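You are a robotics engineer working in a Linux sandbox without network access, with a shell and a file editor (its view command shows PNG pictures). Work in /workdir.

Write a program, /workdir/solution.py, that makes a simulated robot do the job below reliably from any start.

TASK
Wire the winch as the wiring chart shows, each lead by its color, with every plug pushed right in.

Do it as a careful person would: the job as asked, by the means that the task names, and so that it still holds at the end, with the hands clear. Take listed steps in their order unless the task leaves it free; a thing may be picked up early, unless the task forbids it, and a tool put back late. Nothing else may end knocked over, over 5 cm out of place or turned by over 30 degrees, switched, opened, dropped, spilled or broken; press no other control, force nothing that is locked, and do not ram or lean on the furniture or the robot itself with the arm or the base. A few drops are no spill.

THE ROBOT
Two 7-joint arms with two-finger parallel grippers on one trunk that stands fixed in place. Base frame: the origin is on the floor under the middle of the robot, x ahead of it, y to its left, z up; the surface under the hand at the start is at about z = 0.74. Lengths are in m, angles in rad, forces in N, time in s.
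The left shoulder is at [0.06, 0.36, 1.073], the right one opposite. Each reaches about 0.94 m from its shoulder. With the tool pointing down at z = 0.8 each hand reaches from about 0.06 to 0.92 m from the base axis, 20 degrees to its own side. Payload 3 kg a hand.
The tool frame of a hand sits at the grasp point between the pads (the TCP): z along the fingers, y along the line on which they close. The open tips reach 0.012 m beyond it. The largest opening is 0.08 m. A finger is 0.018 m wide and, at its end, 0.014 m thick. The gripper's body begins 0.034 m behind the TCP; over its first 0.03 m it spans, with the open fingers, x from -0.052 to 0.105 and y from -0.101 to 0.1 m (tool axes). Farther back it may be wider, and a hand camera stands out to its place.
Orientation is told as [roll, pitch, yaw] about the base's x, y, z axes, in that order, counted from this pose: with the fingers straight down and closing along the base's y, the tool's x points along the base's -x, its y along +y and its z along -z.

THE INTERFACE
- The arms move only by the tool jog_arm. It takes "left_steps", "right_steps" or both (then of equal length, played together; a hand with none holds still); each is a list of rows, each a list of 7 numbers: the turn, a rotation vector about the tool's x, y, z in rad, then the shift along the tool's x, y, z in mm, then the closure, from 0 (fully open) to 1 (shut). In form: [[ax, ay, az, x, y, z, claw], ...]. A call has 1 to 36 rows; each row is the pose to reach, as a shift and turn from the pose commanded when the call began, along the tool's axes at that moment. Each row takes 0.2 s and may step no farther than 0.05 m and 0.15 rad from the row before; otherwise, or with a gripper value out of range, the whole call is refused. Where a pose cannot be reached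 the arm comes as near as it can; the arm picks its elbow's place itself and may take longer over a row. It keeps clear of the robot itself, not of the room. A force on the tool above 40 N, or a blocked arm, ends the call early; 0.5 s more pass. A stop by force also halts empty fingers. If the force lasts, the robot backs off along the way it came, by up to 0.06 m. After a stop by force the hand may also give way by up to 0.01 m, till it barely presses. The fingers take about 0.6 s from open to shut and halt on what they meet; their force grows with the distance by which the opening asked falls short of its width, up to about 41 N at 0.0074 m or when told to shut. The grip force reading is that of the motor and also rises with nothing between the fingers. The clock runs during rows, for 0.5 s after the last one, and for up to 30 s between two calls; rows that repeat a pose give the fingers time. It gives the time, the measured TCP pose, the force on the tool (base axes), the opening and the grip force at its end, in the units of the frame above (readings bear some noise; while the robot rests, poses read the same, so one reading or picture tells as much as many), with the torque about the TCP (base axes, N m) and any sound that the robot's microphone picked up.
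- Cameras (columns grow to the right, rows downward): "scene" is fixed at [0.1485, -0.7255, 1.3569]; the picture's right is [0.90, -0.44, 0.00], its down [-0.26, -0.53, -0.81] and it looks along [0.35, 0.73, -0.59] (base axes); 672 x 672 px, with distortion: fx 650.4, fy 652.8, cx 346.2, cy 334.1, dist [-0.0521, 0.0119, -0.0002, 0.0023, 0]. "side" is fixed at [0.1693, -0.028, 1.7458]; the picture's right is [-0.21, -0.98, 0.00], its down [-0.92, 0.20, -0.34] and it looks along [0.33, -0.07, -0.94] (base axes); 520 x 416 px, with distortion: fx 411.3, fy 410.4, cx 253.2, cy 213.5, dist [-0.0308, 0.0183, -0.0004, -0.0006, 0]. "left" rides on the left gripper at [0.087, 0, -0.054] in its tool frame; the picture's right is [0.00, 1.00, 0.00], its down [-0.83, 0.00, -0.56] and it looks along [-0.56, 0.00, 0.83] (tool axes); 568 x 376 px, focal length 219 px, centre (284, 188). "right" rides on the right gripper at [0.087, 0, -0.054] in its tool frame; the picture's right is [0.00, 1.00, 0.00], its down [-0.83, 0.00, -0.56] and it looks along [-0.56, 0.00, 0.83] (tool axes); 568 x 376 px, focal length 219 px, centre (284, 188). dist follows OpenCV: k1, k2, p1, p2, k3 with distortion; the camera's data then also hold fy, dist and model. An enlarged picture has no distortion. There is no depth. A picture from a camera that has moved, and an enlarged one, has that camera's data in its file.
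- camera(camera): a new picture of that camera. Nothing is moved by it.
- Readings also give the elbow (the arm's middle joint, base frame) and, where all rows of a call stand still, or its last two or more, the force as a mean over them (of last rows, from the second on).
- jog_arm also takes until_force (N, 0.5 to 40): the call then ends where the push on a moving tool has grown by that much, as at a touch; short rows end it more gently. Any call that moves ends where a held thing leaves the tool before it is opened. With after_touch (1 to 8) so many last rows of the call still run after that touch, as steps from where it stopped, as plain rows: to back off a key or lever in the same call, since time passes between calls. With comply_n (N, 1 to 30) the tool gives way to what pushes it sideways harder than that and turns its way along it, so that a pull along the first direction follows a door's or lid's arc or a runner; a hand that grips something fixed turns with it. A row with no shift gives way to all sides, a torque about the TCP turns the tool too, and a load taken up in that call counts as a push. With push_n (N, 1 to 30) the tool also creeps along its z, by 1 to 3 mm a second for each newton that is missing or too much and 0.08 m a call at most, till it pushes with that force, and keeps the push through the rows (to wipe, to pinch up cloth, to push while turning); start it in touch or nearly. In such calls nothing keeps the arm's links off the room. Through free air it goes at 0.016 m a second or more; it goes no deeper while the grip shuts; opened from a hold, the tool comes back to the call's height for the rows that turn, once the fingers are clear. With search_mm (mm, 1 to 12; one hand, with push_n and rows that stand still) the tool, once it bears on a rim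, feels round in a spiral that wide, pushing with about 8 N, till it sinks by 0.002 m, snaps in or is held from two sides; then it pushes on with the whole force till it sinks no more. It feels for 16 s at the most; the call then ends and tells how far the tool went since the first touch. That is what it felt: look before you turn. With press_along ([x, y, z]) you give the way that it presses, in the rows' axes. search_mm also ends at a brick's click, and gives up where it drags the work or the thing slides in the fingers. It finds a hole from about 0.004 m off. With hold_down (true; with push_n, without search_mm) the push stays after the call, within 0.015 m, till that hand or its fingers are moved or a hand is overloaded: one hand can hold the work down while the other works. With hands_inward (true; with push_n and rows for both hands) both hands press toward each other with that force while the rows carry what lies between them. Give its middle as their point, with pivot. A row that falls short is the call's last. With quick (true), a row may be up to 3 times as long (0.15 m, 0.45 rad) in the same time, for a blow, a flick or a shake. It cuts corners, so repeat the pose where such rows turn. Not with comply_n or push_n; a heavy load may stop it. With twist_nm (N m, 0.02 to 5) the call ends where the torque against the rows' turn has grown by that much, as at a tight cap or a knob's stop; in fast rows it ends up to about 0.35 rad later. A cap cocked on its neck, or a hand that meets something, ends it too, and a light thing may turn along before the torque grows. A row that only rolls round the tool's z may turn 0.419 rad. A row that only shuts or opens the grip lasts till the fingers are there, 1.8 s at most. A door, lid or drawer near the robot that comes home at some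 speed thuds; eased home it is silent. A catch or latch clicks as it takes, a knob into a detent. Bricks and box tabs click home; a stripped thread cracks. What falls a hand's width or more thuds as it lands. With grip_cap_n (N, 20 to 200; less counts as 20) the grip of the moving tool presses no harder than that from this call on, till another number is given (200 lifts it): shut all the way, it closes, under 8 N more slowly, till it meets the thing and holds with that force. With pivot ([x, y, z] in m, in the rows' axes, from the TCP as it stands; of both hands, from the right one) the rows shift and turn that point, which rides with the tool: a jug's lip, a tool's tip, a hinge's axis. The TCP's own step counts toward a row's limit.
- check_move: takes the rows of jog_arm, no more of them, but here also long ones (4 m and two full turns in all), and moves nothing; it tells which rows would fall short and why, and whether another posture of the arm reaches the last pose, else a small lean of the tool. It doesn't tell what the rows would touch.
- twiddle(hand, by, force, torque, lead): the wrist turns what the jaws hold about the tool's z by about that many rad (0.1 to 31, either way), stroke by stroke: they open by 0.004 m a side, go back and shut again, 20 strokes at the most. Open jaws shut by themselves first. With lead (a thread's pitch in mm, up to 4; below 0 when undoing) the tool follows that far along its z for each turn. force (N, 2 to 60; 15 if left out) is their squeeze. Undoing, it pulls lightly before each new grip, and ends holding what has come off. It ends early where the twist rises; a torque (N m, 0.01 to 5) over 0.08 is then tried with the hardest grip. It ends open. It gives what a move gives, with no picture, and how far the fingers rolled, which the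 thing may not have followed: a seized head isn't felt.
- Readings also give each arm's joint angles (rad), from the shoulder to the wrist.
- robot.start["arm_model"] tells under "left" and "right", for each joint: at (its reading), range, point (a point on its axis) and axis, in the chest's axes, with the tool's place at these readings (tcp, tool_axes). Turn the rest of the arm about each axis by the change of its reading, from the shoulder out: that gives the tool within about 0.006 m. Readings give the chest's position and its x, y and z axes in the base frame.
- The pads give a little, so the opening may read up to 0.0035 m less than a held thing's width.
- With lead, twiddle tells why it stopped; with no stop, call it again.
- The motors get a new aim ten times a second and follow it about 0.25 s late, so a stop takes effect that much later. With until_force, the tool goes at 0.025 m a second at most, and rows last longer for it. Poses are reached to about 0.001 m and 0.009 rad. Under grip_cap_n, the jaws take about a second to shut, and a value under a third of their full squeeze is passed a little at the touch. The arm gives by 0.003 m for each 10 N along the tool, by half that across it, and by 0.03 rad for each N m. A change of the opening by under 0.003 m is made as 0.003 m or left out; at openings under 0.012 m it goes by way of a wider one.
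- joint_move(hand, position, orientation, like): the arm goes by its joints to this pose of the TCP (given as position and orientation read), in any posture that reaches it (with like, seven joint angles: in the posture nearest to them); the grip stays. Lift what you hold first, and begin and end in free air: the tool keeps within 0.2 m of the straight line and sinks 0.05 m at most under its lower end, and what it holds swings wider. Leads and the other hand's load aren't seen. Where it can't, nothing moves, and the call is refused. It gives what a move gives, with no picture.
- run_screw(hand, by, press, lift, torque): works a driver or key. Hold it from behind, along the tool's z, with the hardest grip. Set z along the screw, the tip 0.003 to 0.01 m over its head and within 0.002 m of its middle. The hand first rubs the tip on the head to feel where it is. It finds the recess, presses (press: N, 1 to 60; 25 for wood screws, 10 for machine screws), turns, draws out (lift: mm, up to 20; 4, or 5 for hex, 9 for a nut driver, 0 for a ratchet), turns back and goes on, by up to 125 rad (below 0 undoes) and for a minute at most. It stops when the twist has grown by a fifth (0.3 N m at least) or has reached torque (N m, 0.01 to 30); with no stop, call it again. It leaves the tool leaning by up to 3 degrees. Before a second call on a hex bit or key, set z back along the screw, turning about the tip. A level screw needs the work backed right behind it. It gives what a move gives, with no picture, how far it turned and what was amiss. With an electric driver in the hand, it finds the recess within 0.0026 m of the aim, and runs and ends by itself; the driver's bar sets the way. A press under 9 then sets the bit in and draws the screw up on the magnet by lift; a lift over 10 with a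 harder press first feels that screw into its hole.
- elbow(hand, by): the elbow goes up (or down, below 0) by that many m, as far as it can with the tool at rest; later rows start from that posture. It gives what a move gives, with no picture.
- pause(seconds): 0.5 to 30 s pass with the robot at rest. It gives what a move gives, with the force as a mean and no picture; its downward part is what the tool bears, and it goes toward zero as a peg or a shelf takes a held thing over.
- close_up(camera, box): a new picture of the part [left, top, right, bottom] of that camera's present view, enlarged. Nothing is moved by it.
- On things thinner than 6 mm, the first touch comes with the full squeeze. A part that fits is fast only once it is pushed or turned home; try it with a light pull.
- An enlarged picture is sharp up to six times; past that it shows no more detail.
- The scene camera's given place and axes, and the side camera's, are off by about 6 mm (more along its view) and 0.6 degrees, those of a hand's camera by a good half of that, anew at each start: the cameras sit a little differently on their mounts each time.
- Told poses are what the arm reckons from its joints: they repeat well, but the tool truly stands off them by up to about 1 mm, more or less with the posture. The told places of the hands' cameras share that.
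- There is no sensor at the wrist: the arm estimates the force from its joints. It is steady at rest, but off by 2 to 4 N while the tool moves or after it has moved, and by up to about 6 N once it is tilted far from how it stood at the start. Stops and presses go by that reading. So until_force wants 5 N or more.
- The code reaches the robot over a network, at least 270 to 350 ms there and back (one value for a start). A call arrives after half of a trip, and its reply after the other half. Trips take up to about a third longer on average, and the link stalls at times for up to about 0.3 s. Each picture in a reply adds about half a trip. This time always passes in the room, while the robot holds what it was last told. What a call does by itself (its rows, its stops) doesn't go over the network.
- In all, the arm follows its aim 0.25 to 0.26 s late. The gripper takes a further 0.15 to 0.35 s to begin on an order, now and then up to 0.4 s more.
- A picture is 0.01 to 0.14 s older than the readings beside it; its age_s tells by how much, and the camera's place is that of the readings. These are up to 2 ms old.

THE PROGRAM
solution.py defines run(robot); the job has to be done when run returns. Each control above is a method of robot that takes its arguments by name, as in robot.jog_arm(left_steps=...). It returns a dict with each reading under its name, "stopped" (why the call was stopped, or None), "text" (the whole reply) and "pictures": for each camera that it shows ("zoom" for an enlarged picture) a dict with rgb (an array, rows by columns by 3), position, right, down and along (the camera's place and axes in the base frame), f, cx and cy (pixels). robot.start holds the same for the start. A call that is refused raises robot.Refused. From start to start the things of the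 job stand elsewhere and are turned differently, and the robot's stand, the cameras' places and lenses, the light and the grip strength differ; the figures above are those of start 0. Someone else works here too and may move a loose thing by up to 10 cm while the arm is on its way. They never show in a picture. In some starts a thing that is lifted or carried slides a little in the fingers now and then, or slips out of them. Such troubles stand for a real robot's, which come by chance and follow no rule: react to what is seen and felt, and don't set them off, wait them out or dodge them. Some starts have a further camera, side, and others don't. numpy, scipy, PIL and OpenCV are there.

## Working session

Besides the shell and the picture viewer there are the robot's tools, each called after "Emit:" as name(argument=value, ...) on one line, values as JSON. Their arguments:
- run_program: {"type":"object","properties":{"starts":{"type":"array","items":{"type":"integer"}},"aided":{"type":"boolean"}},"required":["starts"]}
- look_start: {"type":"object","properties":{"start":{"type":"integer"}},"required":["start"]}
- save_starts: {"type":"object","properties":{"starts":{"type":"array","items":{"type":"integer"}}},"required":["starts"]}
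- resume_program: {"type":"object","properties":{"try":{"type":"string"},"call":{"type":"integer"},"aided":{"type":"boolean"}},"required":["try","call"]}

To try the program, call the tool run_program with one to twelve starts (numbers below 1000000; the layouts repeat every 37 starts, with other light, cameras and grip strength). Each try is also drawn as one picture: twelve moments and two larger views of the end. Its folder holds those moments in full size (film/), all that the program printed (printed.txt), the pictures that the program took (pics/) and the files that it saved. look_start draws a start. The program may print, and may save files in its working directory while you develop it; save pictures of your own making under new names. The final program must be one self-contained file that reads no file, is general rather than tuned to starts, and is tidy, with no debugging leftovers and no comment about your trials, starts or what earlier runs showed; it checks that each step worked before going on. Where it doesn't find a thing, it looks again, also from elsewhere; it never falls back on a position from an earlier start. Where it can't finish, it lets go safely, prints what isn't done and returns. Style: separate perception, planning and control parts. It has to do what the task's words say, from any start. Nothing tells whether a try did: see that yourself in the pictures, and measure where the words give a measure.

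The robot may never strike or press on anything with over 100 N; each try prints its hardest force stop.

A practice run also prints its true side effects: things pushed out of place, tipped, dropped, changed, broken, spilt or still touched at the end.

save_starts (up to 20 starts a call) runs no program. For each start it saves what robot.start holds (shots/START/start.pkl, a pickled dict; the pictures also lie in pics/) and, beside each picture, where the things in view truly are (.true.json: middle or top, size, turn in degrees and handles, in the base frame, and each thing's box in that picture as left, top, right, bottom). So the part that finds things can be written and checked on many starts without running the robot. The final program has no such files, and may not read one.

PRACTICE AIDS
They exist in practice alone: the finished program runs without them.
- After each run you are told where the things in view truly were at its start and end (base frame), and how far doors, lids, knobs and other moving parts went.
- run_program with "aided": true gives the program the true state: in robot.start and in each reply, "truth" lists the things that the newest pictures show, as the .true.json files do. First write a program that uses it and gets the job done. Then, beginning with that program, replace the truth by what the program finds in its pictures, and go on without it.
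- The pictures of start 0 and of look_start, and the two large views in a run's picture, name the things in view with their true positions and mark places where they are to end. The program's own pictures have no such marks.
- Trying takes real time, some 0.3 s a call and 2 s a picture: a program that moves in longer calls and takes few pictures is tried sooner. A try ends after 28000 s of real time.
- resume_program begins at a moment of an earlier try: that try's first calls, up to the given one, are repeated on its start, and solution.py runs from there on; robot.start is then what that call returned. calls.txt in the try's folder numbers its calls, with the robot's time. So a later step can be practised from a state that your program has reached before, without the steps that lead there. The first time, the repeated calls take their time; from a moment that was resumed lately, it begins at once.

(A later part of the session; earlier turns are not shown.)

```bash
cd /workdir; ls; ls dev runs; cat dev/base.py; cat dev/kin.py; cat dev/geo.py; cat dev/mont.py
```

```text
dev
pics
runs
shots
solution.py
start0
v
dev:
base.py
e1.py
e2.py
e3.py
e4.py
geo.py
kin.py
mont.py

runs:
003_start0
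004_start0
005_start0
006_start0
import numpy as np, cv2, pickle, time
from scipy.spatial.transform import Rotation as Rot
DOWN=np.diag([-1.,1.,-1.])
def attitude(yaw=0.,tilt=0.,roll=0.):
    return Rot.from_euler('xyz',[roll,-tilt,yaw]).as_matrix()@DOWN
def flip(yaw=0.,tilt=0.5):
    return attitude(yaw,tilt)@np.diag([-1.,-1.,1.])
def show(L,col=None):
    for t in L.get('truth',[]):
        if col and col not in t['name']: continue
        print('   ',{k:v for k,v in t.items() if k not in('box','size')})
def extra(L):
    return [l for l in L['text'].split('\n') if not l.startswith(('left_','right_','chest','t:','left joints','right joints'))]
class Rig:
    def __init__(s,robot):
        s.r=robot; s.last=robot.start; s.claw={'left':0.,'right':0.}; s.n=0; s.log=[]
        s.cmd={h:s.pose(h) for h in s.claw}
    def pose(s,h):
        return np.array(s.last[h+'_position']), Rot.from_euler('xyz',s.last[h+'_orientation']).as_matrix()@DOWN
    def rows(s,h,way,step=0.04,turn=0.12):
        p0,R0=s.cmd[h]; p,R,c=p0,R0,s.claw[h]; out=[]
        for w in way:
            q,Q=np.array(w[0],float),w[1]; d=w[2] if len(w)>2 else c
            rv=Rot.from_matrix(R.T@Q).as_rotvec()
            n=max(1,int(np.ceil(np.linalg.norm(q-p)/step-1e-6)),int(np.ceil(np.linalg.norm(rv)/turn)))
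            for k in range(1,n+1):
                pk=p+(q-p)*k/n; Rk=R@Rot.from_rotvec(rv*k/n).as_matrix()
                out.append([*map(float,Rot.from_matrix(R0.T@Rk).as_rotvec()),*map(float,1000*R0.T@(pk-p0)),float(d)])
            p,R,c=q,Q,d
        s.claw[h]=c; s.cmd[h]=(p,R)
        return out
    def go(s,h,*way,step=0.04,turn=0.12,hold=0,**kw):
        rows=s.rows(h,way,step,turn); rows+= [rows[-1]]*hold
        t=time.time()
        s.last=s.r.jog_arm(**{h+'_steps':rows},**kw)
        L=s.last
        print(f"go {h[0]} n={len(rows)} t={L['t']} p={L[h+'_position']} err={np.round(1000*(np.array(L[h+'_position'])-way[-1][0]),1)} o={L[h+'_orientation']} F={L[h+'_wrist_force']} T={L[h+'_wrist_torque']} w={L[h+'_width']} q={L[h+'_joint angles']} real={time.time()-t:.1f}",extra(L) or '')
        if L['stopped'] or 'push_n' in kw or 'comply_n' in kw: s.cmd[h]=s.pose(h)
        return L
    def keep(s,name,pic):
        pickle.dump(pic,open(f'{name}.pkl','wb')); return pic
    def cam(s,c,name,col=None):
        L=s.r.camera(camera=c)
        if col: show(L,col)
        return s.keep(name,L['pictures'][c])
    def zoom(s,c,box,name):
        L=s.r.close_up(camera=c,box=[int(b) for b in box]); return s.keep(name,L['pictures']['zoom'])
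import numpy as np
from scipy.spatial.transform import Rotation as Rot
def rod(a,t):
    K=np.array([[0,-a[2],a[1]],[a[2],0,-a[0]],[-a[1],a[0],0]]);return np.eye(3)+np.sin(t)*K+(1-np.cos(t))*K@K
class Kin:
    def __init__(s,start,h):
        m=start['arm_model'][h]; o=np.array(start['chest position'])
        s.at=np.array(m['at']);s.rng=np.array(m['range']);s.pt=np.array(m['point'])+o
        s.ax=np.array(m['axis']);s.ax/=np.linalg.norm(s.ax,axis=1)[:,None]
        s.tcp=np.array(m['tcp'])+o;s.R=np.array(m['tool_axes']).T
    def fk(s,q):
        R=np.eye(3);t=np.zeros(3);P=[];A=[]
        for i in range(7):
            P.append(R@s.pt[i]+t);A.append(R@s.ax[i])
            Q=rod(s.ax[i],q[i]-s.at[i]);t=t+R@(s.pt[i]-Q@s.pt[i]);R=R@Q
        return R@s.tcp+t,R@s.R,np.array(P),np.array(A)
    def ik(s,p,R,q,j3=0.,it=60):
        q=np.array(q,float)
        for k in range(it):
            x,Q,P,A=s.fk(q);e=np.r_[p-x,0.3*Rot.from_matrix(R@Q.T).as_rotvec()]
            J=np.vstack([np.cross(A,x-P).T,0.3*A.T])
            Ji=J.T@np.linalg.inv(J@J.T+1e-4*np.eye(6))
            z=np.zeros(7);z[2]=0.5*(j3-q[2])
            d=Ji@e+(np.eye(7)-Ji@J)@z
            q=np.clip(q+d*min(1,0.3/np.abs(d).max()),s.rng[:,0],s.rng[:,1])
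        return q,np.linalg.norm(e)
    def swing(s,p,R,phi,side,q=None,it=60):
        if q is None:
            az=np.arctan2(side*(s.pt[0][1]-p[1]),p[0]-s.pt[0][0])
            q=np.array([az-0.9,0.9,0.9,2,-1.7,0.6,-1.4])
            x=s.fk(q)[1]; D=Rot.from_matrix(x.T@R).as_rotvec()
            best=min(np.linspace(-3.6,2.0,15),key=lambda a:np.linalg.norm(s.fk(np.r_[q[:6],a])[1]-R)); q[6]=best
        q=np.array(q,float)
        for k in range(it):
            x,Q,P,A=s.fk(q);n=P[4]-P[0];n/=np.linalg.norm(n)
            up=np.array([0,0,1.])-n[2]*n;up/=np.linalg.norm(up);out=side*np.cross(up,n)
            el=P[3]-P[0];a,b=el@up,el@out;tan=(a*out-b*up)/(a*a+b*b)
            e=np.r_[p-x,0.3*Rot.from_matrix(R@Q.T).as_rotvec(),0.1*(phi-np.arctan2(b,a))]
            if np.linalg.norm(e)<1e-4:break
            J=np.vstack([np.cross(A,x-P).T,0.3*A.T,np.r_[0.1*np.cross(A[:3],P[3]-P[:3])@tan,0,0,0,0]])
            d=J.T@np.linalg.solve(J@J.T+1e-4*np.eye(7),e)
            q=np.clip(q+d*min(1,0.4/np.abs(d).max()),s.rng[:,0],s.rng[:,1])
        return q,np.linalg.norm(e)
import numpy as np,pickle
def ray(p,u,v):
    d=p['along']+p['right']*(u-p['cx'])/p['f']+p['down']*(v-p['cy'])/p.get('fy',p['f'])
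    return d/np.linalg.norm(d)
def tri(obs):
    A=np.zeros((3,3));b=np.zeros(3)
    for p,u,v in obs:
        d=ray(p,u,v);M=np.eye(3)-np.outer(d,d);A+=M;b+=M@p['position']
    return np.linalg.solve(A,b)
def onplane(p,u,v,ax,val):
    d=ray(p,u,v);return p['position']+d*(val-p['position'][ax])/d[ax]
def proj(p,X):
    d=np.asarray(X)-p['position'];z=d@p['along']
    return np.stack([p['cx']+p['f']*(d@p['right'])/z,p['cy']+p.get('fy',p['f'])*(d@p['down'])/z],-1)
import cv2
def projd(p,X):
    d=np.asarray(X)-p['position'];z=d@p['along'];x=d@p['right']/z;y=d@p['down']/z
    if 'dist' in p:
        k1,k2,p1,p2,k3=p['dist'];r2=x*x+y*y;s=1+k1*r2+k2*r2*r2
        x,y=x*s+2*p1*x*y+p2*(r2+2*x*x),y*s+p1*(r2+2*y*y)+2*p2*x*y
    return np.stack([p['cx']+p['f']*x,p['cy']+p.get('fy',p['f'])*y],-1)
def top(p,z=0.74,x0=0.25,x1=1.05,y0=-0.8,y1=0.9,res=0.002):
    xs=np.arange(x1,x0,-res);ys=np.arange(y1,y0,-res)
    X=np.stack([*np.meshgrid(xs,ys,indexing='ij'),np.full((len(xs),len(ys)),z)],-1)
    u=(projd(p,X)-0.5).astype(np.float32)
    return cv2.remap(p['rgb'],u[...,0],u[...,1],cv2.INTER_LINEAR)
import pickle,sys,cv2,numpy as np
def load(i): return pickle.load(open(f'/workdir/shots/{i}/start.pkl','rb'))
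def mont(ims,cols,path):
    h=max(i.shape[0] for i in ims);w=max(i.shape[1] for i in ims)
    rows=(len(ims)+cols-1)//cols
    M=np.zeros((rows*h,cols*w,3),np.uint8)
    for k,i in enumerate(ims):
        M[k//cols*h:k//cols*h+i.shape[0],k%cols*w:k%cols*w+i.shape[1]]=i
    cv2.imwrite(path,M[:,:,::-1])
```

```bash
cd /workdir; cat dev/e4.py; cat runs/006*/printed.txt | head -150
```

```text
def run(robot):
    g=Rig(robot); h='right'; TH=0.5; K=Kin(robot.start,h)
    g.go('left',([0.45,0.38,1.0],attitude(0,0)))
    def jm(p,R):
        p=np.array(p)
        q,e=K.ik(p,R,[np.arctan2(p[1]+.36,p[0]-.06)-0.9,0.9,0.9,2,-1.8,0.6,-1.4],0.95,100)
        t=time.time()
        L=g.last=robot.joint_move(hand=h,position=[float(a) for a in p],orientation=[float(a) for a in Rot.from_matrix(R@DOWN).as_euler('xyz')],like=[float(a) for a in q])
        print('jm',np.round(q,3),e,L['t'],L[h+'_joint angles'],L[h+'_position'],L[h+'_orientation'],extra(L),time.time()-t); g.cmd[h]=(p,R)
    def one(tag,c,psi,S,mode,col):
        psi=np.radians(psi); d=np.array([np.cos(psi),np.sin(psi),0]); c=np.array([*c,0.7475])
        T=c-0.016*d; R=flip(psi,TH)
        jm(T+[0,0,0.15],R)
        g.go(h,(T+[0,0,0.015],R,0.6))
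        L=g.go(h,(T+[0,0,-0.002],R),step=0.002,until_force=6)
        p,_=g.pose(h)
        g.go(h,(p+[0,0,0.0005],R),(p+[0,0,0.0005],R,1.0))
        p,_=g.pose(h); hz=p[2]-0.7475
        g.go(h,(T+[0,0,0.05],R))
        S=np.array(S); R=flip(0,TH)
        g.go(h,(S+[-0.10,0,hz],R),step=0.025)
        g.cam(h,tag+'1',col)
        g.go(h,(S+[-0.058,0,hz],R),step=0.025)
        P=S+[-0.058,0,hz]; ax=[float(a) for a in R.T@[1,0,0]]
        if mode==0:
            g.go(h,(S+[-0.005,0,hz],R),step=0.003,until_force=32)
        if mode==1:
            g.go(h,(P,R),hold=5,push_n=28,press_along=ax,search_mm=5)
        if mode==2:
            g.go(h,(S+[-0.005,0,hz],R),step=0.003,until_force=32,comply_n=3)
        g.cam(h,tag+'4',col)
        p,_=g.pose(h)
        g.go(h,(p,R),hold=10,push_n=30,press_along=ax)
        g.cam(h,tag+'5',col)
        p,_=g.pose(h)
        g.go(h,(p-[0.011,0,0],R),(p-[0.011,0,0],R,0.65),hold=1)
        g.go(h,(p+[-0.02,0,0.04],R),(p+[-0.09,0,0.07],R))
        g.cam(h,tag+'6',col)
    one('a',(0.509,-0.308),20,[0.640,-0.295,0.782],0,'red')
    one('b',(0.540,-0.177),7,[0.640,-0.140,0.782],1,'black')
    one('c',(0.536,-0.038),-11,[0.640,0.040,0.782],2,'green')
    R=flip(0,TH)
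    g.go(h,([0.5,0.1,1.05],R)); g.go(h,([0.5,-0.3,1.05],R)); g.go(h,([0.5,-0.3,0.85],R));g.go(h,([0.5,-0.3,0.85],R),hold=20)
    g.go(h,([0.5,-0.6,0.85],R)); g.go(h,([0.75,-0.6,0.85],R));g.go(h,([0.5,0.1,0.9],R));g.go(h,([0.5,-0.3,0.85],R))
go l n=8 t=2.3 p=[0.4497, 0.3801, 0.9998] err=[-0.3  0.1 -0.2] o=[-0.003, -0.002, 0.0] F=[-0.6, -0.9, 1.1] T=[0.15, -0.03, -0.13] w=0.0799 q=[0.124, -0.389, -0.18, 2.67, -0.086, 0.855, 0.012] real=2.4 
jm [-1.144  0.196  0.95   2.559 -1.952 -0.118 -1.75 ] 1.7539570784298066e-08 6.3 [-1.112, 0.195, 0.927, 2.543, -2.019, -0.12, -1.674] [0.4948, -0.3138, 0.8972] [0.004, 0.503, -2.792] [] 4.762445449829102
go r n=4 t=8.0 p=[0.4943, -0.3128, 0.7622] err=[ 0.3  0.7 -0.3] o=[0.005, 0.501, -2.789] F=[-0.8, 0.5, 1.0] T=[-0.05, 0.05, -0.13] w=0.0314 q=[-1.119, 0.81, 0.881, 2.45, -2.438, 0.339, -1.595] real=2.6 
go r n=9 t=10.0 p=[0.4939, -0.3133, 0.7551] err=[-0.1  0.2  9.6] o=[0.003, 0.499, -2.791] F=[-0.4, 0.7, 1.9] T=[-0.13, 0.06, -0.07] w=0.0314 q=[-1.112, 0.831, 0.869, 2.443, -2.454, 0.349, -1.592] real=1.6 ["stopped in row 6 (right hand): the force on the tool changed by as much as was asked; the commanded pose now lies on the row's line, as far along as the tool got"]
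go r n=2 t=11.6 p=[0.494, -0.3133, 0.755] err=[ 0.1  0.  -0.6] o=[-0.002, 0.506, -2.794] F=[-0.7, 0.8, 1.2] T=[-0.12, 0.1, -0.09] w=0.0137 q=[-1.121, 0.84, 0.873, 2.442, -2.466, 0.347, -1.587] real=2.4 
go r n=2 t=12.8 p=[0.4936, -0.3138, 0.7969] err=[-0.4 -0.3 -0.6] o=[-0.003, 0.506, -2.794] F=[-0.5, 1.1, -1.5] T=[-0.11, -0.01, -0.12] w=0.0137 q=[-1.148, 0.684, 0.932, 2.485, -2.367, 0.255, -1.588] real=3.5 
go r n=3 t=14.3 p=[0.5397, -0.2955, 0.7892] err=[-0.3 -0.5 -0.3] o=[0.0, 0.502, 3.14] F=[-1.2, 0.5, 0.2] T=[-0.05, -0.07, -0.05] w=0.0129 q=[-1.035, 0.752, 0.967, 2.423, -2.175, 0.517, -1.389] real=3.7 
    {'name': 'red winch lead', 'centre': [0.432, -0.322, 0.759], 'corners': [[0.374, -0.295, 0.762], [0.372, -0.345, 0.745], [0.503, -0.37, 0.747], [0.521, -0.296, 0.78]], 'top_z': 0.78}
    {'name': 'red bullet plug', 'centre': [0.556, -0.295, 0.781], 'yaw': -89.0, 'tilt': 92, 'foot_top_z': [0.77, 0.792]}
    {'name': 'red bullet plug', 'centre': [0.537, -0.374, 0.747], 'yaw': -98.0, 'tilt': 90, 'foot_top_z': [0.737, 0.757]}
go r n=2 t=16.1 p=[0.5818, -0.2949, 0.7898] err=[-0.2  0.1  0.3] o=[-0.001, 0.502, 3.14] F=[-0.6, 1.4, 0.3] T=[-0.21, -0.04, -0.21] w=0.0129 q=[-0.969, 0.806, 0.932, 2.306, -2.082, 0.504, -1.497] real=3.6 
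go r n=18 t=20.5 p=[0.6183, -0.2912, 0.79] err=[-16.7   3.8   0.5] o=[-0.007, 0.49, -3.14] F=[-4.5, 1.9, 3.6] T=[-0.14, 0.09, -0.08] w=0.0129 q=[-0.892, 0.845, 0.89, 2.194, -1.97, 0.482, -1.611] real=13.8 ['heard: snap', "stopped in row 18 (right hand): the force on the tool changed by as much as was asked; the commanded pose now lies on the row's line, as far along as the tool got"]
    {'name': 'red winch lead', 'centre': [0.5, -0.31, 0.759], 'corners': [[0.453, -0.269, 0.764], [0.435, -0.315, 0.745], [0.547, -0.389, 0.747], [0.6, -0.291, 0.781]], 'top_z': 0.781}
    {'name': 'red bullet plug', 'centre': [0.634, -0.291, 0.782], 'yaw': -89.0, 'tilt': 91, 'foot_top_z': [0.772, 0.792]}
    {'name': 'red bullet plug', 'centre': [0.575, -0.408, 0.747], 'yaw': -123.0, 'tilt': 90, 'foot_top_z': [0.737, 0.757]}
go r n=11 t=24.1 p=[0.6185, -0.2907, 0.79] err=[0.2 0.5 0. ] o=[-0.005, 0.487, 3.136] F=[-30.8, -3.9, 6.9] T=[-0.07, 0.18, -0.18] w=0.0129 q=[-0.885, 0.843, 0.887, 2.192, -1.958, 0.489, -1.609] real=6.6 
    {'name': 'red winch lead', 'centre': [0.5, -0.31, 0.759], 'corners': [[0.454, -0.268, 0.764], [0.435, -0.314, 0.745], [0.547, -0.389, 0.747], [0.6, -0.291, 0.781]], 'top_z': 0.781}
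    {'name': 'red bullet plug', 'centre': [0.634, -0.291, 0.782], 'yaw': -90.0, 'tilt': 90, 'foot_top_z': [0.772, 0.792]}
    {'name': 'red bullet plug', 'centre': [0.575, -0.408, 0.747], 'yaw': -123.0, 'tilt': 90, 'foot_top_z': [0.737, 0.757]}
go r n=3 t=26.4 p=[0.617, -0.2912, 0.789] err=[ 9.5 -0.5 -1. ] o=[0.003, 0.503, -3.135] F=[0.0, 2.0, 1.5] T=[-0.11, 0.17, -0.13] w=0.0278 q=[-0.887, 0.838, 0.885, 2.197, -2.002, 0.489, -1.58] real=2.9 
go r n=4 t=28.0 p=[0.5368, -0.2915, 0.859] err=[ 8.3 -0.8 -1. ] o=[0.003, 0.513, -3.137] F=[0.1, 1.0, 0.5] T=[-0.05, 0.05, -0.07] w=0.0278 q=[-1.127, 0.487, 1.096, 2.494, -1.941, 0.358, -1.473] real=2.8 
    {'name': 'red winch lead', 'centre': [0.5, -0.31, 0.759], 'corners': [[0.454, -0.268, 0.763], [0.435, -0.315, 0.745], [0.547, -0.389, 0.747], [0.6, -0.291, 0.781]], 'top_z': 0.781}
    {'name': 'red bullet plug', 'centre': [0.634, -0.291, 0.782], 'yaw': -90.0, 'tilt': 91, 'foot_top_z': [0.771, 0.792]}
    {'name': 'red bullet plug', 'centre': [0.575, -0.408, 0.747], 'yaw': -123.0, 'tilt': 90, 'foot_top_z': [0.737, 0.757]}
jm [-0.72   0.237  0.95   2.493 -1.577  0.214 -1.574] 1.030079562502182e-15 30.3 [-0.681, 0.223, 0.913, 2.494, -1.567, 0.208, -1.576] [0.5237, -0.1789, 0.8971] [0.007, 0.499, -3.018] [] 2.432891368865967
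go r n=4 t=31.9 p=[0.5243, -0.1789, 0.7621] err=[ 0.2  0.  -0.4] o=[-0.002, 0.506, -3.021] F=[-1.6, 1.4, 0.5] T=[-0.08, -0.1, -0.07] w=0.0318 q=[-0.546, 0.71, 0.768, 2.337, -2.196, 0.487, -1.155] real=1.8 
go r n=9 t=34.1 p=[0.524, -0.1791, 0.755] err=[-0.1 -0.2  9.5] o=[-0.002, 0.504, -3.021] F=[0.3, 0.6, 0.6] T=[0.07, 0.16, -0.07] w=0.0318 q=[-0.538, 0.731, 0.757, 2.328, -2.213, 0.496, -1.147] real=3.9 ["stopped in row 7 (right hand): the force on the tool changed by as much as was asked; the commanded pose now lies on the row's line, as far along as the tool got"]
go r n=2 t=35.9 p=[0.5243, -0.1792, 0.755] err=[ 0.3 -0.1 -0.5] o=[0.002, 0.492, -3.019] F=[0.3, 1.4, 0.9] T=[-0.04, 0.15, -0.07] w=0.0137 q=[-0.532, 0.73, 0.752, 2.325, -2.187, 0.489, -1.169] real=2.2 
go r n=2 t=37.1 p=[0.5244, -0.1783, 0.7974] err=[ 0.3  0.6 -0.1] o=[0.002, 0.492, -3.021] F=[-0.5, 1.3, -0.3] T=[-0.15, -0.03, -0.14] w=0.0137 q=[-0.553, 0.586, 0.784, 2.372, -2.056, 0.412, -1.23] real=2.9 
go r n=2 t=38.4 p=[0.5402, -0.1399, 0.7882] err=[ 0.2  0.1 -1.3] o=[0.006, 0.499, -3.138] F=[-1.0, 0.3, 0.0] T=[-0.07, -0.07, -0.01] w=0.0137 q=[-0.438, 0.66, 0.787, 2.295, -1.937, 0.546, -1.182] real=3.7 
    {'name': 'black winch lead', 'centre': [0.438, -0.178, 0.755], 'corners': [[0.384, -0.15, 0.752], [0.377, -0.194, 0.744], [0.514, -0.235, 0.747], [0.522, -0.139, 0.782]], 'top_z': 0.782}
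    {'name': 'black bullet plug', 'centre': [0.556, -0.14, 0.782], 'yaw': -90.0, 'tilt': 90, 'foot_top_z': [0.774, 0.79]}
    {'name': 'black bullet plug', 'centre': [0.547, -0.242, 0.747], 'yaw': -102.0, 'tilt': 90, 'foot_top_z': [0.738, 0.756]}
go r n=2 t=40.1 p=[0.5815, -0.1397, 0.789] err=[-0.5  0.3 -0.5] o=[0.005, 0.497, -3.137] F=[-1.1, 0.8, -0.2] T=[-0.14, -0.01, -0.14] w=0.0137 q=[-0.431, 0.728, 0.77, 2.185, -1.876, 0.541, -1.302] real=3.7 
go r n=6 t=45.8 p=[0.6189, -0.1397, 0.7891] err=[36.9  0.3 -0.4] o=[0.004, 0.468, 3.138] F=[-0.4, 0.3, -0.1] T=[-0.07, 0.12, -0.09] w=0.0137 q=[-0.407, 0.782, 0.744, 2.075, -1.747, 0.529, -1.459] real=15.1 ['the right tool went since the first touch: [0.0187, -0.0001, 0.0004]', 'heard: snap', 'stopped in row 6 (right hand): it sank and bears again, or is held from two sides; the commanded pose is now the measured one']
    {'name': 'black winch lead', 'centre': [0.498, -0.155, 0.756], 'corners': [[0.463, -0.107, 0.756], [0.436, -0.148, 0.745], [0.536, -0.241, 0.747], [0.6, -0.14, 0.782]], 'top_z': 0.782}
    {'name': 'black bullet plug', 'centre': [0.634, -0.14, 0.782], 'yaw': -90.0, 'tilt': 90, 'foot_top_z': [0.774, 0.79]}
    {'name': 'black bullet plug', 'centre': [0.563, -0.262, 0.747], 'yaw': -128.0, 'tilt': 90, 'foot_top_z': [0.738, 0.757]}
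go r n=11 t=49.4 p=[0.6187, -0.1398, 0.7886] err=[-0.2 -0.1 -0.5] o=[0.0, 0.485, -3.14] F=[-29.4, -6.5, 6.2] T=[-0.12, 0.26, -0.28] w=0.0137 q=[-0.401, 0.782, 0.735, 2.073, -1.784, 0.522, -1.428] real=6.9 
    {'name': 'black winch lead', 'centre': [0.498, -0.155, 0.756], 'corners': [[0.464, -0.107, 0.755], [0.436, -0.148, 0.744], [0.536, -0.241, 0.747], [0.6, -0.14, 0.781]], 'top_z': 0.781}
    {'name': 'black bullet plug', 'centre': [0.634, -0.14, 0.782], 'yaw': -90.0, 'tilt': 91, 'foot_top_z': [0.773, 0.79]}
    {'name': 'black bullet plug', 'centre': [0.563, -0.262, 0.747], 'yaw': -128.0, 'tilt': 90, 'foot_top_z': [0.738, 0.756]}
go r n=3 t=51.6 p=[0.6178, -0.1397, 0.7884] err=[10.1  0.1 -0.2] o=[-0.005, 0.517, 3.14] F=[0.1, 2.3, 0.2] T=[-0.18, 0.12, -0.06] w=0.0278 q=[-0.396, 0.775, 0.73, 2.082, -1.854, 0.52, -1.358] real=3.9 
go r n=4 t=53.4 p=[0.5378, -0.1407, 0.857] err=[ 9.1 -0.9 -1.6] o=[0.0, 0.516, -3.142] F=[0.2, 1.5, 0.6] T=[-0.07, 0.2, -0.12] w=0.0278 q=[-0.522, 0.442, 0.878, 2.377, -1.73, 0.447, -1.3] real=2.9 
    {'name': 'black winch lead', 'centre': [0.498, -0.155, 0.756], 'corners': [[0.463, -0.107, 0.755], [0.436, -0.148, 0.744], [0.536, -0.241, 0.747], [0.6, -0.14, 0.781]], 'top_z': 0.781}
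    {'name': 'black bullet plug', 'centre': [0.634, -0.14, 0.782], 'yaw': -90.0, 'tilt': 91, 'foot_top_z': [0.773, 0.79]}
    {'name': 'black bullet plug', 'centre': [0.563, -0.262, 0.747], 'yaw': -128.0, 'tilt': 90, 'foot_top_z': [0.738, 0.756]}
jm [-0.283  0.423  0.95   2.265 -1.342  0.693 -1.266] 4.372145218416704e-14 55.7 [-0.278, 0.421, 0.944, 2.265, -1.339, 0.691, -1.262] [0.5202, -0.0346, 0.8977] [-0.004, 0.499, 2.944] [] 2.2390451431274414
go r n=4 t=57.3 p=[0.5203, -0.0348, 0.762] err=[ 0.   0.1 -0.5] o=[-0.001, 0.501, 2.946] F=[-0.7, 1.8, 1.4] T=[-0.07, -0.09, -0.07] w=0.0318 q=[-0.082, 0.761, 0.716, 2.142, -1.738, 0.737, -0.974] real=1.9 
go r n=9 t=59.5 p=[0.5198, -0.0354, 0.7547] err=[-0.5 -0.5  9.2] o=[-0.001, 0.499, 2.946] F=[1.1, 1.7, 0.2] T=[-0.04, 0.08, -0.19] w=0.0318 q=[-0.072, 0.777, 0.703, 2.135, -1.754, 0.737, -0.963] real=3.4 ["stopped in row 7 (right hand): the force on the tool changed by as much as was asked; the commanded pose now lies on the row's line, as far along as the tool got"]
go r n=2 t=61.3 p=[0.5199, -0.0354, 0.7547] err=[ 0.1  0.  -0.5] o=[-0.002, 0.499, 2.955] F=[0.6, 1.4, 1.4] T=[0.03, 0.1, -0.12] w=0.0137 q=[-0.073, 0.777, 0.702, 2.136, -1.759, 0.731, -0.967] real=2.3 
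go r n=2 t=62.5 p=[0.5206, -0.0346, 0.7969] err=[ 0.3  0.3 -0.6] o=[-0.003, 0.499, 2.955] F=[-0.7, 1.0, -0.7] T=[-0.03, -0.05, -0.05] w=0.0137 q=[-0.113, 0.667, 0.752, 2.183, -1.648, 0.712, -1.04] real=2.8 
go r n=4 t=64.2 p=[0.5403, 0.0406, 0.7893] err=[0.3 0.6 0.1] o=[0.002, 0.501, -3.14] F=[-0.6, 0.1, 0.4] T=[0.07, -0.01, -0.08] w=0.0137 q=[-0.007, 0.822, 0.756, 1.986, -1.662, 0.728, -1.229] real=5.8 
    {'name': 'green winch lead', 'centre': [0.431, -0.006, 0.754], 'corners': [[0.398, 0.039, 0.753], [0.374, -0.028, 0.742], [0.493, -0.088, 0.747], [0.522, 0.041, 0.782]], 'top_z': 0.782}
    {'name': 'green bullet plug', 'centre': [0.556, 0.041, 0.782], 'yaw': -90.0, 'tilt': 90, 'foot_top_z': [0.774, 0.79]}
    {'name': 'green bullet plug', 'centre': [0.524, -0.102, 0.747], 'yaw': -115.0, 'tilt': 90, 'foot_top_z': [0.738, 0.756]}
go r n=2 t=66.0 p=[0.5823, 0.0408, 0.7886] err=[ 0.3  0.8 -0.6] o=[-0.002, 0.501, -3.142] F=[-0.3, 0.6, -0.5] T=[-0.12, -0.04, -0.13] w=0.0137 q=[-0.002, 0.878, 0.73, 1.874, -1.627, 0.712, -1.33] real=4.0 
go r n=18 t=70.4 p=[0.6182, 0.04, 0.7891] err=[-16.8   0.   -0.1] o=[0.0, 0.489, -3.14] F=[-2.3, -1.3, -0.5] T=[-0.05, 0.03, -0.08] w=0.0137 q=[0.005, 0.929, 0.712, 1.77, -1.569, 0.703, -1.442] real=14.3 ['heard: snap', "stopped in row 18 (right hand): the force on the tool changed by as much as was asked; the commanded pose now lies on the row's line, as far along as the tool got"]
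    {'name': 'green winch lead', 'centre': [0.487, 0.022, 0.757], 'corners': [[0.479, 0.072, 0.761], [0.423, 0.023, 0.744], [0.5, -0.079, 0.747], [0.6, 0.04, 0.782]], 'top_z': 0.782}
    {'name': 'green bullet plug', 'centre': [0.634, 0.04, 0.782], 'yaw': -90.0, 'tilt': 90, 'foot_top_z': [0.774, 0.79]}
    {'name': 'green bullet plug', 'centre': [0.524, -0.104, 0.747], 'yaw': -137.0, 'tilt': 90, 'foot_top_z': [0.737, 0.757]}
go r n=11 t=73.9 p=[0.6183, 0.0403, 0.7889] err=[ 0.1  0.3 -0.2] o=[0.0, 0.49, 3.14] F=[-30.0, -10.3, 4.6] T=[-0.09, 0.09, -0.33] w=0.0137 q=[0.009, 0.93, 0.709, 1.765, -1.566, 0.703, -1.438] real=6.3 
    {'name': 'green winch lead', 'centre': [0.487, 0.022, 0.757], 'corners': [[0.479, 0.072, 0.76], [0.423, 0.023, 0.744], [0.5, -0.079, 0.747], [0.6, 0.04, 0.782]], 'top_z': 0.782}
    {'name': 'green bullet plug', 'centre': [0.634, 0.04, 0.782], 'yaw': -91.0, 'tilt': 90, 'foot_top_z': [0.774, 0.79]}
    {'name': 'green bullet plug', 'centre': [0.524, -0.104, 0.747], 'yaw': -137.0, 'tilt': 90, 'foot_top_z': [0.737, 0.757]}
go r n=3 t=76.3 p=[0.6191, 0.0399, 0.7888] err=[11.8 -0.4 -0.1] o=[0.0, 0.509, -3.134] F=[0.0, 0.9, 2.0] T=[-0.08, 0.13, -0.16] w=0.0278 q=[0.014, 0.922, 0.698, 1.772, -1.595, 0.693, -1.415] real=3.7 
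go r n=4 t=78.0 p=[0.5389, 0.0394, 0.8581] err=[10.6 -0.9 -0.8] o=[-0.002, 0.511, -3.136] F=[-0.4, 1.2, -0.6] T=[0.0, -0.08, -0.05] w=0.0278 q=[-0.068, 0.656, 0.827, 2.058, -1.503, 0.71, -1.332] real=3.2 
    {'name': 'green winch lead', 'centre': [0.487, 0.022, 0.756], 'corners': [[0.479, 0.072, 0.76], [0.423, 0.023, 0.744], [0.5, -0.079, 0.747], [0.6, 0.04, 0.781]], 'top_z': 0.781}
    {'name': 'green bullet plug', 'centre': [0.634, 0.04, 0.782], 'yaw': -90.0, 'tilt': 91, 'foot_top_z': [0.773, 0.79]}
    {'name': 'green bullet plug', 'centre': [0.524, -0.104, 0.747], 'yaw': -137.0, 'tilt': 90, 'foot_top_z': [0.737, 0.757]}
go r n=6 t=80.5 p=[0.5083, 0.0993, 1.0491] err=[ 8.3 -0.7 -0.9] o=[0.0, 0.508, -3.136] F=[0.2, 0.1, 0.5] T=[-0.07, 0.12, -0.03] w=0.0278 q=[-0.178, 0.375, 1.14, 1.974, -0.993, 0.906, -1.66] real=2.4 
go r n=10 t=83.5 p=[0.5098, -0.3005, 1.0489] err=[ 9.8 -0.5 -1.1] o=[-0.002, 0.51, -3.138] F=[0.9, 1.7, 1.3] T=[-0.16, 0.23, -0.2] w=0.0278 q=[-0.072, -0.44, 0.234, 2.768, 0.075, 0.3, -3.046] real=3.1 
go r n=5 t=86.3 p=[0.5118, -0.3002, 0.8485] err=[11.8 -0.2 -1.5] o=[0.002, 0.509, -3.142] F=[-0.7, 1.0, 1.1] T=[-0.01, 0.01, -0.12] w=0.0278 q=[-2.255, -0.335, 2.335, 2.773, -0.394, -0.41, -2.564] real=4.4 
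go r n=21 t=91.4 p=[0.5116, -0.3003, 0.8487] err=[11.6 -0.3 -1.3] o=[0.002, 0.509, -3.14] F=[-0.5, 1.2, 1.0] T=[0.02, 0.03, -0.14] w=0.0278 q=[-2.257, -0.333, 2.335, 2.775, -0.398, -0.41, -2.566] real=5.4 
go r n=8 t=93.5 p=[0.5126, -0.4873, 0.8504] err=[ 12.6 112.7   0.4] o=[0.01, 0.506, -3.134] F=[0.4, 1.3, 0.8] T=[-0.08, 0.13, -0.14] w=0.0278 q=[-2.869, -0.436, 2.323, 2.58, -1.134, -0.564, -2.367] real=3.7 ['right hand out of reach, approached as far as the arm can: row 6 (row 6: joint 1, 6 at its end (1 is at the shoulder); short by 0.039 m and 0.0 rad)']
go r n=7 t=95.2 p=[0.619, -0.4847, 0.851] err=[-131.   115.3    1. ] o=[0.018, 0.501, -3.137] F=[-0.5, -0.1, -0.4] T=[0.04, -0.04, -0.08] w=0.0278 q=[-2.857, -0.67, 2.346, 2.098, -1.532, -0.571, -1.724] real=2.3 ['right hand out of reach, approached as far as the arm can: row 4 (row 4: joint 1, 6 at its end (1 is at the shoulder); short by 0.036 m and 0.017 rad)']
go r n=19 t=99.8 p=[0.3724, 0.2175, 0.8889] err=[-127.6  117.5  -11.1] o=[0.021, 0.501, -3.138] F=[0.8, 1.7, 1.3] T=[-0.2, 0.16, -0.03] w=0.0278 q=[-1.435, -0.593, 2.534, 1.943, -0.29, 0.546, -1.689] real=6.0 
go r n=11 t=103.1 p=[0.3693, -0.1837, 0.8451] err=[-130.7  116.3   -4.9] o=[0.011, 0.501, -3.138] F=[0.5, 1.5, 0.5] T=[-0.02, 0.14, -0.23] w=0.0278 q=[-1.119, -0.045, 1.548, 2.777, -2.047, 0.19, -0.686] real=5.2 
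```

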